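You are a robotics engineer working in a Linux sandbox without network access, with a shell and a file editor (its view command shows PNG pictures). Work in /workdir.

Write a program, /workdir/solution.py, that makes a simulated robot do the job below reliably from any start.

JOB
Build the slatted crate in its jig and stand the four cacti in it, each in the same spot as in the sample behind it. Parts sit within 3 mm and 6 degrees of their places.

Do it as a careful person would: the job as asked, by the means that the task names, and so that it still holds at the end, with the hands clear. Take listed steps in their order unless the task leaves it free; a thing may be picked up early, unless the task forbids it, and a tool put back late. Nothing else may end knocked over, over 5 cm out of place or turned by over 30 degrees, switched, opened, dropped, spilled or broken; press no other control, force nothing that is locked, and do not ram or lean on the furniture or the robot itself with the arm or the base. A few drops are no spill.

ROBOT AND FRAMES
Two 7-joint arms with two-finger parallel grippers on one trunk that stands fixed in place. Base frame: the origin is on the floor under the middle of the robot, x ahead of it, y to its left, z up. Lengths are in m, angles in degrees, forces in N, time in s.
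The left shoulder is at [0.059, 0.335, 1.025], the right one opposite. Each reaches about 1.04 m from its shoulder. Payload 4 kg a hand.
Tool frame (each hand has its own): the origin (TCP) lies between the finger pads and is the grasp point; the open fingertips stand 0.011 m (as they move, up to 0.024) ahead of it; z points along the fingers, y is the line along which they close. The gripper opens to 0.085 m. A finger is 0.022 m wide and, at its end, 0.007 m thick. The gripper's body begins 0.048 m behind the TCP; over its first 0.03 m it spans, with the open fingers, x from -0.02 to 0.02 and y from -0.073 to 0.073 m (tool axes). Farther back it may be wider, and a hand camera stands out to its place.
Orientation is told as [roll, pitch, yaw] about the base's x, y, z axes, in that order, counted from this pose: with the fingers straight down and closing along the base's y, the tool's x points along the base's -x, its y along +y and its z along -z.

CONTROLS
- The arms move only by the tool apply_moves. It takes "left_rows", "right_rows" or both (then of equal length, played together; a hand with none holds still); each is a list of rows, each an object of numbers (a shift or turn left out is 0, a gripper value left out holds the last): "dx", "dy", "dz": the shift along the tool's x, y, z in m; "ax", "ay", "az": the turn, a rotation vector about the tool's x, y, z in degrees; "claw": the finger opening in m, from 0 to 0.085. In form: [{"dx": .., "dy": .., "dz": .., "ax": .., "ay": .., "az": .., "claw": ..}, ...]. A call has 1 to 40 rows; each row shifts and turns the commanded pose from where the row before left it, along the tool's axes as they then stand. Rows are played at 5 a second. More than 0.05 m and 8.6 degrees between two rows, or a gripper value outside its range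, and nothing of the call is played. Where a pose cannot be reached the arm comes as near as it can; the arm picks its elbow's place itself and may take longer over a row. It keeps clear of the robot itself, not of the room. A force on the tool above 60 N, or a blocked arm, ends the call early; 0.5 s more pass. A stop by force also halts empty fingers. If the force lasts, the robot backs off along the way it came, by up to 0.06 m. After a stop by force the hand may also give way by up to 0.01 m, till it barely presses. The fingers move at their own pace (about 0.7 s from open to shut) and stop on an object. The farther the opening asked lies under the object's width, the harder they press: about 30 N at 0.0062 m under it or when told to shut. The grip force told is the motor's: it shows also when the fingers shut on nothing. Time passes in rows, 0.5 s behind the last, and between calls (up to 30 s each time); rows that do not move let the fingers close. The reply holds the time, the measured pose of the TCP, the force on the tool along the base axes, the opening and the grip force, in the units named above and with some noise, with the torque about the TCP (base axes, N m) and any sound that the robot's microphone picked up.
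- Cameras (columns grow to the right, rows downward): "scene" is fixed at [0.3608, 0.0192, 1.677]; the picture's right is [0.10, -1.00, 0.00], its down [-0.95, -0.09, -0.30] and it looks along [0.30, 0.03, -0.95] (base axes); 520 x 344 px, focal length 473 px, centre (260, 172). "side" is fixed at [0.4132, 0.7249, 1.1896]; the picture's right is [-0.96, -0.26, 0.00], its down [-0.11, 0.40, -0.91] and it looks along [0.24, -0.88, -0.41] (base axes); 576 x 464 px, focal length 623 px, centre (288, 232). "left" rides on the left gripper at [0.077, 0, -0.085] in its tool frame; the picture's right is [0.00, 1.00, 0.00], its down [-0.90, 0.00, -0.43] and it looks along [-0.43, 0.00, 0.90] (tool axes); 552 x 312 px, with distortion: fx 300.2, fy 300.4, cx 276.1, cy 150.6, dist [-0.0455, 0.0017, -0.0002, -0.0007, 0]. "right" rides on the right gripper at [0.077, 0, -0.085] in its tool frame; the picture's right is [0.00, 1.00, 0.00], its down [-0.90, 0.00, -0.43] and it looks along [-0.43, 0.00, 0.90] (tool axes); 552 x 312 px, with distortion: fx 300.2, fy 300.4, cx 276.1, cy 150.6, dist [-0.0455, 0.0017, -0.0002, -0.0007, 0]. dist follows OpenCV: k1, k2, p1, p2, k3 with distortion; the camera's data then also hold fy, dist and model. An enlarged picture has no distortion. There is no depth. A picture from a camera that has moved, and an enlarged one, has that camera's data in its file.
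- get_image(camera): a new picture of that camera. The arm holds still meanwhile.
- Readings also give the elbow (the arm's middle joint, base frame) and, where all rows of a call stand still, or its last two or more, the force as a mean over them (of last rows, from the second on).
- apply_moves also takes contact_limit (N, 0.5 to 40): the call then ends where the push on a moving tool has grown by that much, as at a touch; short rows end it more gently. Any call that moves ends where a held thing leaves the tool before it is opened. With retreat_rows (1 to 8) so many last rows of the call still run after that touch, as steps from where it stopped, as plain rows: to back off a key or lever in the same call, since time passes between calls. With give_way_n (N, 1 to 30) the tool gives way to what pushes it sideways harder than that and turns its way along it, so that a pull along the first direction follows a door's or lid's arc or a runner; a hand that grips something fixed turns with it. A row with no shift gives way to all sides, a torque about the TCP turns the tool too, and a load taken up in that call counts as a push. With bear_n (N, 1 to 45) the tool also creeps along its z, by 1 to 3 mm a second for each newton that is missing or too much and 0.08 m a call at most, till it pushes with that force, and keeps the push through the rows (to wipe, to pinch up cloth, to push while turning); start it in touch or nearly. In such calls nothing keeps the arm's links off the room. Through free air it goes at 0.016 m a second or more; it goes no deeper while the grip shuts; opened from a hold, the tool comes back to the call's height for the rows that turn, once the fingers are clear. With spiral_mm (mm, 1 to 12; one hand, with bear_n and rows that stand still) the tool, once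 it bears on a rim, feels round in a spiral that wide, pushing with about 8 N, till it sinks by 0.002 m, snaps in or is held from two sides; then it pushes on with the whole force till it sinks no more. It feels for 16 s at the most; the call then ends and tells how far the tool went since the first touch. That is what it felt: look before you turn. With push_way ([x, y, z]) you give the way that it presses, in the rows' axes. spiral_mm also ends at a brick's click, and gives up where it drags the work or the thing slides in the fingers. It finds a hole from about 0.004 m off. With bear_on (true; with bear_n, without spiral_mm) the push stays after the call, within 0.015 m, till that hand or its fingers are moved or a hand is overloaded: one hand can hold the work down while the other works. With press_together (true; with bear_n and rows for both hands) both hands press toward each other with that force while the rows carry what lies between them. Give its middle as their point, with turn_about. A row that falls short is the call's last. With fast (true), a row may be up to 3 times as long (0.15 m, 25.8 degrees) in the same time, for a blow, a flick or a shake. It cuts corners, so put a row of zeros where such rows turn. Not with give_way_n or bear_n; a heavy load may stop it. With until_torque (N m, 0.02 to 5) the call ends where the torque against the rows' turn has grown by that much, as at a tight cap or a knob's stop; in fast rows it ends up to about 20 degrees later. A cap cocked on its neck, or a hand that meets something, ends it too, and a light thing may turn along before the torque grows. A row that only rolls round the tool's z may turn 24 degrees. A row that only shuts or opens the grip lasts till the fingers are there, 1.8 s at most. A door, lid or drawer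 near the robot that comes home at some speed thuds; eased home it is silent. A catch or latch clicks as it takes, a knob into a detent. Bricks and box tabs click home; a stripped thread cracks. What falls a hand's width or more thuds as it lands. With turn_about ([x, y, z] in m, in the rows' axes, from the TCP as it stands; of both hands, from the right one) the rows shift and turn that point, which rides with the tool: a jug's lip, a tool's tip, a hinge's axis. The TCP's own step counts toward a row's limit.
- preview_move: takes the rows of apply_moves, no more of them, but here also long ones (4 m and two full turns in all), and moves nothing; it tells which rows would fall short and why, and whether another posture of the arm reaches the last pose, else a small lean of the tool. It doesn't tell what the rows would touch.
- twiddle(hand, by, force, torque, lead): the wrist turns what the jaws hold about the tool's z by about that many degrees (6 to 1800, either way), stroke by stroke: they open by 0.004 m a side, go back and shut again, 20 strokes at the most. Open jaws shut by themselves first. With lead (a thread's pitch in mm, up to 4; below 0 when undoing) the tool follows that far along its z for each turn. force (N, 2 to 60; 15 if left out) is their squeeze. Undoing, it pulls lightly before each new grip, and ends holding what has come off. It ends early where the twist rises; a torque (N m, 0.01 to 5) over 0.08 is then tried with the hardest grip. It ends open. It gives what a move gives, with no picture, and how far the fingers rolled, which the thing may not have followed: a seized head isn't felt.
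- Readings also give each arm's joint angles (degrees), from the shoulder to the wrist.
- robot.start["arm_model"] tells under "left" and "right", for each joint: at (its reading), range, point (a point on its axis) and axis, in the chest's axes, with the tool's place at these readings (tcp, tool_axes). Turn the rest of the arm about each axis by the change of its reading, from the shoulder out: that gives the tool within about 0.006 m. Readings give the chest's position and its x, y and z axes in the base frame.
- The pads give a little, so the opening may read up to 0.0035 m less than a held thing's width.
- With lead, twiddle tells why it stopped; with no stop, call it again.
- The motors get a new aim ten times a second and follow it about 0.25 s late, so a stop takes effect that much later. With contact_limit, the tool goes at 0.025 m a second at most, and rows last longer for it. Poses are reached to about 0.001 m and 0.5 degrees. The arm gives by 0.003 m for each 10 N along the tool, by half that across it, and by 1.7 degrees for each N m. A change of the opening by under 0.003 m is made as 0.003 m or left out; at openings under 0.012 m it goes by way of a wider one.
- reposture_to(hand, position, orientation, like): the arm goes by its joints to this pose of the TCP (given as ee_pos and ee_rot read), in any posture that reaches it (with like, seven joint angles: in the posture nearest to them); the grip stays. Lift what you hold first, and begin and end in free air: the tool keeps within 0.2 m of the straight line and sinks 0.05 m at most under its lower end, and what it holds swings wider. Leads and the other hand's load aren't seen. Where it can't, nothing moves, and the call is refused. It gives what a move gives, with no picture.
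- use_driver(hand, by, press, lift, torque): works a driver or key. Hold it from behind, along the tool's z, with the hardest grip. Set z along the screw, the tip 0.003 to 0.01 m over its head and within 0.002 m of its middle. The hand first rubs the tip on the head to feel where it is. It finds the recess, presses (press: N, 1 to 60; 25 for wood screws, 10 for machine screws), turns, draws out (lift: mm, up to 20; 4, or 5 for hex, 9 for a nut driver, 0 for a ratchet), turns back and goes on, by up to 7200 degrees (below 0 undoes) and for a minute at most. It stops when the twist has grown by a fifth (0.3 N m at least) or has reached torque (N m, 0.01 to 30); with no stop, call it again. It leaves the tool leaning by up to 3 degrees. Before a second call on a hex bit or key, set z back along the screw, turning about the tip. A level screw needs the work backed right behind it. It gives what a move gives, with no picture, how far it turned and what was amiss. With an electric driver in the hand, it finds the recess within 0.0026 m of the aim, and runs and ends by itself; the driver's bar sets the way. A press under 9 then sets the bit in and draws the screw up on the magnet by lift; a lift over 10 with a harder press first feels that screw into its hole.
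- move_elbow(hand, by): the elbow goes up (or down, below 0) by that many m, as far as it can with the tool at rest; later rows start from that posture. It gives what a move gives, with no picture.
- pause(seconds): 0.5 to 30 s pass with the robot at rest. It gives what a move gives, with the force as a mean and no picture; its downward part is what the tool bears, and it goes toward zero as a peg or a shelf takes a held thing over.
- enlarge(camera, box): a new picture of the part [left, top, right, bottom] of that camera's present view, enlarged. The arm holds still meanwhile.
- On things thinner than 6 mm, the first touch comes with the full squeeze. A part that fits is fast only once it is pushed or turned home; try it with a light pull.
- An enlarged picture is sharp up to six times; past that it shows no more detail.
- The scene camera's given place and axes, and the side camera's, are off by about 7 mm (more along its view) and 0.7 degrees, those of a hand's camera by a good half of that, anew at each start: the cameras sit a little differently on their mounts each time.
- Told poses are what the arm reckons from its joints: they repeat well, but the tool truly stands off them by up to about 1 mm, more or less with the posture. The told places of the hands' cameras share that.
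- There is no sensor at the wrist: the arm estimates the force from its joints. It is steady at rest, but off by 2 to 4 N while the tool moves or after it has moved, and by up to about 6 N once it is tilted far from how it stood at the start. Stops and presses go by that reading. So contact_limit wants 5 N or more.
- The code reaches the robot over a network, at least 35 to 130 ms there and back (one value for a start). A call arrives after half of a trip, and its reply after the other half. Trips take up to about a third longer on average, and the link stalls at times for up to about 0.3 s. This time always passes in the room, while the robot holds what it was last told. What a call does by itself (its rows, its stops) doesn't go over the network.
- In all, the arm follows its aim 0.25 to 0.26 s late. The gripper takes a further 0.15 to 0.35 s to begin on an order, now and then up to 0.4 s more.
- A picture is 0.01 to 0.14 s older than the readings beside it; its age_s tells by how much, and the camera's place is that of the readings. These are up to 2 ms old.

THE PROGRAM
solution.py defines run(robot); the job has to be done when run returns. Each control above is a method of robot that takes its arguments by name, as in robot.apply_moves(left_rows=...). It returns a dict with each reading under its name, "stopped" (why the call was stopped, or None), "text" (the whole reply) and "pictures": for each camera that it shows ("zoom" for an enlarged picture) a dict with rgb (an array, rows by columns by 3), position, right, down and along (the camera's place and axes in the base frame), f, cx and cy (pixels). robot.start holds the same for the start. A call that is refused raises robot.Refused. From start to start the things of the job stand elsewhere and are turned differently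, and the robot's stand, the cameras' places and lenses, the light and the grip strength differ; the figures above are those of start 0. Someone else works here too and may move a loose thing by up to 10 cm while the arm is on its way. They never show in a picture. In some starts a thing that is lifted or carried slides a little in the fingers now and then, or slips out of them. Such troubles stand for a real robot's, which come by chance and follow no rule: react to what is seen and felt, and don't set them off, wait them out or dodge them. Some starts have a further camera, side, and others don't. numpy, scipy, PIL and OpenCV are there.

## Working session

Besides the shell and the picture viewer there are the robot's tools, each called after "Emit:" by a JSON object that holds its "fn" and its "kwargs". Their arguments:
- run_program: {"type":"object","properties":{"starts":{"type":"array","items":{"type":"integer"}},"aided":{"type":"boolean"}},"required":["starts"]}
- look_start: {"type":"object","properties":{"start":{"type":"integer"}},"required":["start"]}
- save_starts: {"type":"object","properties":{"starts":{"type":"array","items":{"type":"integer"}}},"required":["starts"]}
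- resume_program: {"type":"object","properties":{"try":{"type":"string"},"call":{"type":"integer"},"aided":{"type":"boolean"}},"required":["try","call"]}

Start 0 reads:
time: 0.0
left_ee_pos: [0.5031, 0.2036, 0.9946]
left_ee_rot: [0.0, 0.1, -0.1]
left_wrist_force: [0.0, 0.0, 0.0]
left_ft_torque: [0.0, 0.0, 0.0]
left_gripper_width: 0.0852
left_grasp_force: 0.0
left_joint angles: [-8.8, 28.1, -38.3, 85.8, 17.8, 72.4, 148.4]
left_elbow: [0.2522, 0.3669, 1.398]
right_ee_pos: [0.4889, -0.2382, 1.0149]
right_ee_rot: [0.0, -0.1, -0.1]
right_wrist_force: [0.0, 0.0, 0.0]
right_ft_torque: [0.0, 0.0, 0.0]
right_gripper_width: 0.0852
right_grasp_force: 0.0
right_joint angles: [-25.8, 31.2, -61.0, 87.3, 27.6, 77.7, 142.4]
right_elbow: [0.248, -0.431, 1.3879]
chest position: [0.0, -0.0, 1.0249]
chest axes: [[1.0, -0.0004, 0.0], [0.0004, 1.0, 0.0], [0.0, 0.0, 1.0]]
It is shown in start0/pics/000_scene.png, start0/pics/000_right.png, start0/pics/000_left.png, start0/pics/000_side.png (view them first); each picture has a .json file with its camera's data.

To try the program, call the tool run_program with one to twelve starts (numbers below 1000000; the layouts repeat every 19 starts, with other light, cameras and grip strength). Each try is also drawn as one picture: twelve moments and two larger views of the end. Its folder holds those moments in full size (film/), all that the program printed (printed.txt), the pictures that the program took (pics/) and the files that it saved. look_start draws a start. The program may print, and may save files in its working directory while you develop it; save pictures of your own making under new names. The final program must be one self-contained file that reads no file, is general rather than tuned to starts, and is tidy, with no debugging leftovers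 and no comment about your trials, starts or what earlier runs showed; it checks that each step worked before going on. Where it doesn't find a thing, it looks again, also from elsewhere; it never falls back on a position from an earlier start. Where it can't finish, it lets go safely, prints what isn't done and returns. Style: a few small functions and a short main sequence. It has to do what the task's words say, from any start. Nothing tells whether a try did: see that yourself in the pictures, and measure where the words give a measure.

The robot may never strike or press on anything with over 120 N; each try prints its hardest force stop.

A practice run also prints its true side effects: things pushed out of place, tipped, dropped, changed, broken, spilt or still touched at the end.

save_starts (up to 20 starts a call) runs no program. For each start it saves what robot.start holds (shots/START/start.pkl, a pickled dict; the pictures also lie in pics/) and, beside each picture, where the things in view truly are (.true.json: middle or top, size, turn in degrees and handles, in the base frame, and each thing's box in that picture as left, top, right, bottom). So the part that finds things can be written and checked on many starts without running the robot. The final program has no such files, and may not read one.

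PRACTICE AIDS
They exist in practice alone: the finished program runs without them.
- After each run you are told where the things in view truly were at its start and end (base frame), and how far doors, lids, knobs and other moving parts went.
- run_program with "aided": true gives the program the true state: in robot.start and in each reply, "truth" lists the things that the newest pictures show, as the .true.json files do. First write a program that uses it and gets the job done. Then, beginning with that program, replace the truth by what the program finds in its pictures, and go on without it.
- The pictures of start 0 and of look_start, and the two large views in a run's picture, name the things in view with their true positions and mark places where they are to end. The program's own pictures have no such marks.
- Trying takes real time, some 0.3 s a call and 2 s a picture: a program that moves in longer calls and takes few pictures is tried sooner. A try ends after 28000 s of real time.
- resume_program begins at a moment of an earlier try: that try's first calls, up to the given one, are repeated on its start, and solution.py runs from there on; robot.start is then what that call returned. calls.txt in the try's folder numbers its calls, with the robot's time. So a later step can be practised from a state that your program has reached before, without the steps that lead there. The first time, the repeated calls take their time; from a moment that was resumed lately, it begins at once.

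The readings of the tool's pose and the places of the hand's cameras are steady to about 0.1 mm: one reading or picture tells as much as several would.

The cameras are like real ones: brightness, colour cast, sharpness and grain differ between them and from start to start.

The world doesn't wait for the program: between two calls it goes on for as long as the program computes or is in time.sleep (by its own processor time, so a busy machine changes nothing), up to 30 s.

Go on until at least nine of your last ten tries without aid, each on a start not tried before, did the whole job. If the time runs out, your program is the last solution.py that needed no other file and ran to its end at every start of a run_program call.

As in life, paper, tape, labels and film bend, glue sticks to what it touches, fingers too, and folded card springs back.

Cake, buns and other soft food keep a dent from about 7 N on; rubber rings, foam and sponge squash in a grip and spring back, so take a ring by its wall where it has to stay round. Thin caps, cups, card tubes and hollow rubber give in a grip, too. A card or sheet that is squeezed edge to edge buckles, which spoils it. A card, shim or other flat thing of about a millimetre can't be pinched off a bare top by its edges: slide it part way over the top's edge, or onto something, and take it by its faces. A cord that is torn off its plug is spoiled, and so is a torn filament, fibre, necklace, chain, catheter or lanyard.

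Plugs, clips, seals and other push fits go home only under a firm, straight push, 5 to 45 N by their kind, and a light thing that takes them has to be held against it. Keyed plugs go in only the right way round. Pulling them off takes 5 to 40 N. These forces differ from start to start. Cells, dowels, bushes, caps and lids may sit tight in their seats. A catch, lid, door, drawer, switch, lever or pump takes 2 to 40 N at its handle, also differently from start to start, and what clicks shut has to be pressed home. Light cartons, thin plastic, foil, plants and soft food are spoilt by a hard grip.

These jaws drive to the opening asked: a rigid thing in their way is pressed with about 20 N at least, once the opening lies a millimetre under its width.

```bash
cd /workdir && ls -laR . | head -50 && cat start0/pics/*.json
```

```text
.:
total 16
drwxr-xr-x  4 agent agent 4096 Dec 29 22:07 .
drwxr-xr-x 22 root  root  4096 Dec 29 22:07 ..
drwxr-xr-x  2 agent agent 4096 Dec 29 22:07 pics
drwxr-xr-x  3 agent agent 4096 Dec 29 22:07 start0

./pics:
total 8
drwxr-xr-x 2 agent agent 4096 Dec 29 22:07 .
drwxr-xr-x 4 agent agent 4096 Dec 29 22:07 ..

./start0:
total 12
drwxr-xr-x 3 agent agent 4096 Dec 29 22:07 .
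drwxr-xr-x 4 agent agent 4096 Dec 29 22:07 ..
drwxr-xr-x 2 agent agent 4096 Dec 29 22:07 pics

./start0/pics:
total 1184
drwxr-xr-x 2 agent agent   4096 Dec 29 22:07 .
drwxr-xr-x 3 agent agent   4096 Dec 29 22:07 ..
-rw-r--r-- 1 agent agent    274 Jan  1  1970 000_left.json
-rw-r--r-- 1 agent agent 275326 Jan  1  1970 000_left.png
-rw-r--r-- 1 agent agent    276 Jan  1  1970 000_right.json
-rw-r--r-- 1 agent agent 261417 Jan  1  1970 000_right.png
-rw-r--r-- 1 agent agent    196 Jan  1  1970 000_scene.json
-rw-r--r-- 1 agent agent 269074 Jan  1  1970 000_scene.png
-rw-r--r-- 1 agent agent    199 Jan  1  1970 000_side.json
-rw-r--r-- 1 agent agent 375297 Jan  1  1970 000_side.png
{"position": [0.4263, 0.204, 1.0778], "right": [0.0002, 1.0, 0.0022], "down": [0.9035, -0.0012, 0.4285], "along": [0.4285, 0.0019, -0.9035], "f": 300.2, "cx": 276.1, "cy": 150.6, "fy": 300.4, "dist": [-0.0455, 0.0017, -0.0002, -0.0007, 0], "model": "radial", "age_s": 0.048}{"position": [0.4118, -0.2379, 1.0988], "right": [0.0008, 1.0, 0.0023], "down": [0.9021, -0.0019, 0.4316], "along": [0.4316, 0.0017, -0.9021], "f": 300.2, "cx": 276.1, "cy": 150.6, "fy": 300.4, "dist": [-0.0455, 0.0017, -0.0002, -0.0007, 0], "model": "radial", "age_s": 0.047}{"position": [0.3608, 0.0192, 1.677], "right": [0.0951, -0.9955, 0.0], "down": [-0.9481, -0.0906, -0.3047], "along": [0.3033, 0.029, -0.9524], "f": 472.6, "cx": 260.0, "cy": 172.0, "age_s": 0.054}{"position": [0.4132, 0.7249, 1.1896], "right": [-0.9643, -0.2648, 0.0], "down": [-0.1085, 0.3952, -0.9122], "along": [0.2416, -0.8796, -0.4098], "f": 623.3, "cx": 288.0, "cy": 232.0, "age_s": 0.036}
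```

View /workdir/start0/pics/000_scene.png

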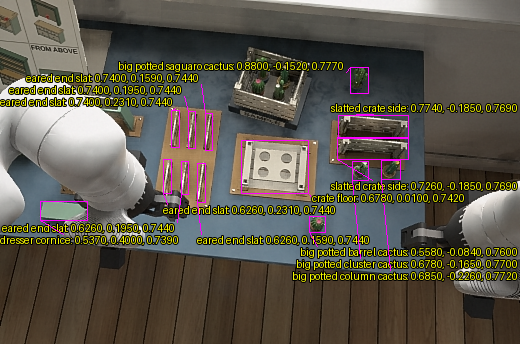

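View /workdir/start0/pics/000_right.png

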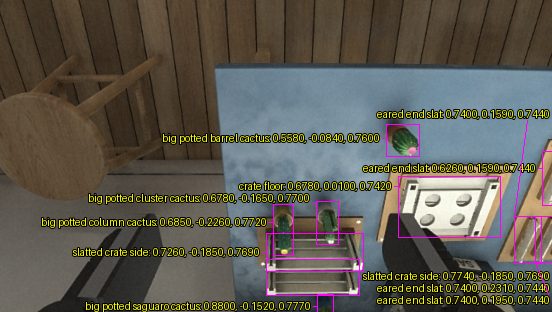

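View /workdir/start0/pics/000_left.png

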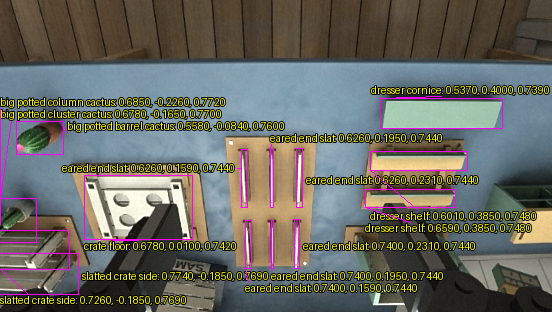

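View /workdir/start0/pics/000_side.png

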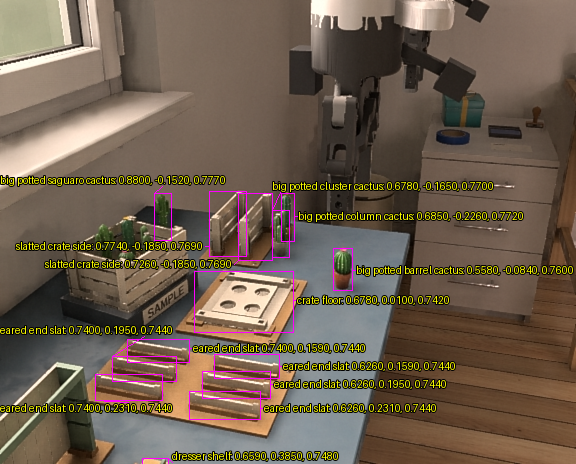

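Emit:
{"fn": "save_starts", "kwargs": {"starts": [0,1,2,3,4,5,6,7,8,9,10,11,12,13,14,15,16,17,18]}}

```text
shots/0: start.pkl, pics/000_scene.true.json, pics/000_right.true.json, pics/000_left.true.json, pics/000_side.true.json
shots/1: start.pkl, pics/000_scene.true.json, pics/000_right.true.json, pics/000_left.true.json, pics/000_side.true.json
shots/2: start.pkl, pics/000_scene.true.json, pics/000_right.true.json, pics/000_left.true.json, pics/000_side.true.json
shots/3: start.pkl, pics/000_scene.true.json, pics/000_right.true.json, pics/000_left.true.json, pics/000_side.true.json
shots/4: start.pkl, pics/000_scene.true.json, pics/000_right.true.json, pics/000_left.true.json, pics/000_side.true.json
shots/5: start.pkl, pics/000_scene.true.json, pics/000_right.true.json, pics/000_left.true.json, pics/000_side.true.json
shots/6: start.pkl, pics/000_scene.true.json, pics/000_right.true.json, pics/000_left.true.json, pics/000_side.true.json
shots/7: start.pkl, pics/000_scene.true.json, pics/000_right.true.json, pics/000_left.true.json, pics/000_side.true.json
shots/8: start.pkl, pics/000_scene.true.json, pics/000_right.true.json, pics/000_left.true.json, pics/000_side.true.json
shots/9: start.pkl, pics/000_scene.true.json, pics/000_right.true.json, pics/000_left.true.json, pics/000_side.true.json
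shots/10: start.pkl, pics/000_scene.true.json, pics/000_right.true.json, pics/000_left.true.json, pics/000_side.true.json
shots/11: start.pkl, pics/000_scene.true.json, pics/000_right.true.json, pics/000_left.true.json, pics/000_side.true.json
shots/12: start.pkl, pics/000_scene.true.json, pics/000_right.true.json, pics/000_left.true.json, pics/000_side.true.json
shots/13: start.pkl, pics/000_scene.true.json, pics/000_right.true.json, pics/000_left.true.json, pics/000_side.true.json
shots/14: start.pkl, pics/000_scene.true.json, pics/000_right.true.json, pics/000_left.true.json, pics/000_side.true.json
shots/15: start.pkl, pics/000_scene.true.json, pics/000_right.true.json, pics/000_left.true.json, pics/000_side.true.json
shots/16: start.pkl, pics/000_scene.true.json, pics/000_right.true.json, pics/000_left.true.json, pics/000_side.true.json
shots/17: start.pkl, pics/000_scene.true.json, pics/000_right.true.json, pics/000_left.true.json, pics/000_side.true.json
shots/18: start.pkl, pics/000_scene.true.json, pics/000_right.true.json, pics/000_left.true.json, pics/000_side.true.json
```

```bash
cd /workdir && ls -R shots | head -40; ls pics | head -20; nproc; free -g; python3 -c "import cv2, scipy, numpy; print(cv2.__version__, scipy.__version__, numpy.__version__)"; pip list 2>/dev/null
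```

```text
shots:
0
1
10
11
12
13
14
15
16
17
18
2
3
4
5
6
7
8
9

shots/0:
pics
start.pkl

shots/0/pics:
000_left.json
000_left.png
000_left.true.json
000_right.json
000_right.png
000_right.true.json
000_scene.json
000_scene.png
000_scene.true.json
000_side.json
000_side.png
000_side.true.json

shots/1:
2
               total        used        free      shared  buff/cache   available
Mem:               3           0           3           0           0           3
Swap:              0           0           0
4.12.0 1.16.1 2.3.5
```

```bash
cd /workdir && cat shots/0/pics/000_scene.true.json; echo; python3 -c "
import pickle
d=pickle.load(open('shots/0/start.pkl','rb'))
for k,v in d.items():
    if k=='pictures':
        for c,p in v.items(): print(c,{a:(b if a!='rgb' else b.shape) for a,b in p.items()})
    else: print(k,v)
"
```

```text
{"time_s": 0.0, "things": [{"name": "slatted crate side", "centre": [0.726, -0.185, 0.769], "size": [0.132, 0.016, 0.068], "yaw": -90.0, "tilt": 0, "foot_top_z": [0.735, 0.803], "box": [337, 137, 408, 159]}, {"name": "slatted crate side", "centre": [0.774, -0.185, 0.769], "size": [0.132, 0.016, 0.068], "yaw": -90.0, "tilt": 0, "foot_top_z": [0.735, 0.803], "box": [338, 115, 408, 138]}, {"name": "eared end slat", "centre": [0.626, 0.231, 0.744], "size": [0.003, 0.08, 0.019], "yaw": -90.0, "tilt": 0, "foot_top_z": [0.735, 0.754], "box": [163, 159, 171, 193]}, {"name": "eared end slat", "centre": [0.626, 0.195, 0.744], "size": [0.003, 0.08, 0.019], "yaw": -90.0, "tilt": 0, "foot_top_z": [0.735, 0.754], "box": [181, 161, 188, 194]}, {"name": "eared end slat", "centre": [0.626, 0.159, 0.744], "size": [0.003, 0.08, 0.019], "yaw": -90.0, "tilt": 0, "foot_top_z": [0.735, 0.754], "box": [197, 163, 205, 202]}, {"name": "eared end slat", "centre":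 [0.74, 0.231, 0.744], "size": [0.003, 0.08, 0.019], "yaw": -90.0, "tilt": 0, "foot_top_z": [0.735, 0.754], "box": [171, 110, 179, 147]}, {"name": "eared end slat", "centre": [0.74, 0.195, 0.744], "size": [0.003, 0.08, 0.019], "yaw": -90.0, "tilt": 0, "foot_top_z": [0.735, 0.754], "box": [188, 111, 195, 148]}, {"name": "eared end slat", "centre": [0.74, 0.159, 0.744], "size": [0.003, 0.08, 0.019], "yaw": -90.0, "tilt": 0, "foot_top_z": [0.735, 0.754], "box": [205, 113, 212, 150]}, {"name": "big potted barrel cactus", "centre": [0.558, -0.084, 0.76], "size": [0.027, 0.027, 0.06], "yaw": -106.0, "tilt": 0, "foot_top_z": [0.73, 0.789], "box": [309, 216, 325, 232]}, {"name": "big potted cluster cactus", "centre": [0.678, -0.165, 0.77], "size": [0.027, 0.027, 0.08], "yaw": 129.0, "tilt": 0, "foot_top_z": [0.73, 0.809], "box": [352, 161, 368, 180]}, {"name": "big potted saguaro cactus", "centre": [0.88, -0.152, 0.777], "size": [0.031, 0.027, 0.094], "yaw": -108.0, "tilt": 0, "foot_top_z": [0.73, 0.823], "box": [350, 67, 368, 93]}, {"name": "big potted column cactus", "centre": [0.685, -0.226, 0.772], "size": [0.027, 0.027, 0.084], "yaw": 46.0, "tilt": 0, "foot_top_z": [0.73, 0.813], "box": [381, 160, 400, 179]}, {"name": "dresser shelf", "centre": [0.601, 0.385, 0.748], "size": [0.121, 0.024, 0.011], "yaw": -90.0, "tilt": 0, "foot_top_z": [0.743, 0.754]}, {"name": "dresser cornice", "centre": [0.537, 0.4, 0.739], "size": [0.14, 0.034, 0.019], "yaw": -90.0, "tilt": 0, "foot_top_z": [0.73, 0.749], "box": [40, 201, 87, 220]}, {"name": "dresser shelf", "centre": [0.659, 0.385, 0.748], "size": [0.121, 0.024, 0.011], "yaw": -90.0, "tilt": 0, "foot_top_z": [0.743, 0.754]}, {"name": "crate floor", "centre": [0.678, 0.01, 0.742], "size": [0.132, 0.104, 0.012], "yaw": -90.0, "tilt": 0,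 "foot_top_z": [0.736, 0.748], "box": [241, 140, 308, 193]}]}
stopped None
text time: 0.0
left_ee_pos: [0.5031, 0.2036, 0.9946]
left_ee_rot: [0.0, 0.1, -0.1]
left_wrist_force: [0.0, 0.0, 0.0]
left_ft_torque: [0.0, 0.0, 0.0]
left_gripper_width: 0.0852
left_grasp_force: 0.0
left_joint angles: [-8.8, 28.1, -38.3, 85.8, 17.8, 72.4, 148.4]
left_elbow: [0.2522, 0.3669, 1.398]
right_ee_pos: [0.4889, -0.2382, 1.0149]
right_ee_rot: [0.0, -0.1, -0.1]
right_wrist_force: [0.0, 0.0, 0.0]
right_ft_torque: [0.0, 0.0, 0.0]
right_gripper_width: 0.0852
right_grasp_force: 0.0
right_joint angles: [-25.8, 31.2, -61.0, 87.3, 27.6, 77.7, 142.4]
right_elbow: [0.248, -0.431, 1.3879]
chest position: [0.0, -0.0, 1.0249]
chest axes: [[1.0, -0.0004, 0.0], [0.0004, 1.0, 0.0], [0.0, 0.0, 1.0]]
time 0.0
left_ee_pos [0.5031, 0.2036, 0.9946]
left_ee_rot [0.0, 0.1, -0.1]
left_wrist_force [0.0, 0.0, 0.0]
left_ft_torque [0.0, 0.0, 0.0]
left_gripper_width 0.0852
left_grasp_force 0.0
left_joint angles [-8.8, 28.1, -38.3, 85.8, 17.8, 72.4, 148.4]
left_elbow [0.2522, 0.3669, 1.398]
right_ee_pos [0.4889, -0.2382, 1.0149]
right_ee_rot [0.0, -0.1, -0.1]
right_wrist_force [0.0, 0.0, 0.0]
right_ft_torque [0.0, 0.0, 0.0]
right_gripper_width 0.0852
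right_grasp_force 0.0
right_joint angles [-25.8, 31.2, -61.0, 87.3, 27.6, 77.7, 142.4]
right_elbow [0.248, -0.431, 1.3879]
chest position [0.0, -0.0, 1.0249]
chest axes [[1.0, -0.0004, 0.0], [0.0004, 1.0, 0.0], [0.0, 0.0, 1.0]]
scene {'position': array([0.3608, 0.0192, 1.677 ]), 'right': array([ 0.0951, -0.9955,  0.    ]), 'down': array([-0.9481, -0.0906, -0.3047]), 'along': array([ 0.3033,  0.029 , -0.9524]), 'f': 472.6, 'cx': 260.0, 'cy': 172.0, 'age_s': 0.054, 'rgb': (344, 520, 3)}
right {'position': array([ 0.4118, -0.2379,  1.0988]), 'right': array([8.0e-04, 1.0e+00, 2.3e-03]), 'down': array([ 0.9021, -0.0019,  0.4316]), 'along': array([ 0.4316,  0.0017, -0.9021]), 'f': 300.2, 'cx': 276.1, 'cy': 150.6, 'fy': 300.4, 'dist': array([-0.0455,  0.0017, -0.0002, -0.0007,  0.    ]), 'model': 'radial', 'age_s': 0.047, 'rgb': (312, 552, 3)}
left {'position': array([0.4263, 0.204 , 1.0778]), 'right': array([2.0e-04, 1.0e+00, 2.2e-03]), 'down': array([ 0.9035, -0.0012,  0.4285]), 'along': array([ 0.4285,  0.0019, -0.9035]), 'f': 300.2, 'cx': 276.1, 'cy': 150.6, 'fy': 300.4, 'dist': array([-0.0455,  0.0017, -0.0002, -0.0007,  0.    ]), 'model': 'radial', 'age_s': 0.048, 'rgb': (312, 552, 3)}
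side {'position': array([0.4132, 0.7249, 1.1896]), 'right': array([-0.9643, -0.2648,  0.    ]), 'down': array([-0.1085,  0.3952, -0.9122]), 'along': array([ 0.2416, -0.8796, -0.4098]), 'f': 623.3, 'cx': 288.0, 'cy': 232.0, 'age_s': 0.036, 'rgb': (464, 576, 3)}
arm_model {'left': {'at': [-8.84, 28.12, -38.34, 85.76, 17.85, 72.45, 148.44], 'range': [[-175.0, 175.0], [-126.0, 126.0], [-175.0, 175.0], [2.0, 145.0], [-175.0, 175.0], [-117.0, 117.0], [-175.0, 175.0]], 'point': [[0.06, 0.33, -0.1284], [0.0592, 0.3353, 0.0], [0.1562, 0.3568, 0.1855], [0.2515, 0.3666, 0.373], [0.4179, 0.2569, 0.3116], [0.5037, 0.2038, 0.2794], [0.5033, 0.2038, 0.1119]], 'axis': [[0.0, 0.0, -1.0], [-0.1537, 0.9881, 0.0], [0.4657, 0.0724, 0.882], [0.4201, 0.8591, -0.2924], [0.8112, -0.4999, -0.3035], [0.5246, 0.8514, -0.0004], [-0.002, 0.0007, -1.0]], 'slides': [False, False, False, False, False, False, False], 'tcp': [0.503, 0.2039, -0.0301], 'tool_axes': [[-1.0, 0.0013, 0.002], [0.0013, 1.0, 0.0007], [-0.002, 0.0007, -1.0]]}, 'right': {'at': [-25.79, 31.18, -60.98, 87.34, 27.62, 77.72, 142.36], 'range': [[-175.0, 175.0], [-126.0, 126.0], [-175.0, 175.0], [2.0, 145.0], [-175.0, 175.0], [-117.0, 117.0], [-175.0, 175.0]], 'point': [[0.06, -0.33, -0.1284], [0.0577, -0.3348, 0.0], [0.1529, -0.388, 0.18], [0.2481, -0.4305, 0.3629], [0.4067, -0.3015, 0.3217], [0.4887, -0.2383, 0.2994], [0.4888, -0.2381, 0.1319]], 'axis': [[0.0, 0.0, 1.0], [0.4351, 0.9004, 0.0], [-0.4661, 0.2253, -0.8556], [-0.4625, 0.7624, 0.4527], [-0.7751, -0.5955, 0.2112], [-0.6094, 0.7929, -0.0005], [-0.0015, -0.0005, 1.0]], 'slides': [False, False, False, False, False, False, False], 'tcp': [0.489, -0.238, -0.0101], 'tool_axes': [[-1.0, 0.0017, -0.0015], [0.0017, 1.0, 0.0005], [0.0015, 0.0005, -1.0]]}}
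```

```bash
cd /workdir && mkdir -p v && python3 -c "
from PIL import Image
for part in range(2):
    ims=[Image.open(f'shots/{i}/pics/000_scene.png') for i in range(19)][part*10:part*10+10]
    print([i.size for i in ims])
    W=Image.new('RGB',(520*3,344*4))
    for k,im in enumerate(ims): W.paste(im,((k%3)*520,(k//3)*344))
    W.save(f'v/scenes{part}.png')
"
```

```text
[(520, 344), (520, 344), (520, 344), (520, 344), (520, 344), (520, 344), (520, 344), (520, 344), (520, 344), (520, 344)]
[(520, 344), (520, 344), (520, 344), (520, 344), (520, 344), (520, 344), (520, 344), (520, 344), (520, 344)]
```

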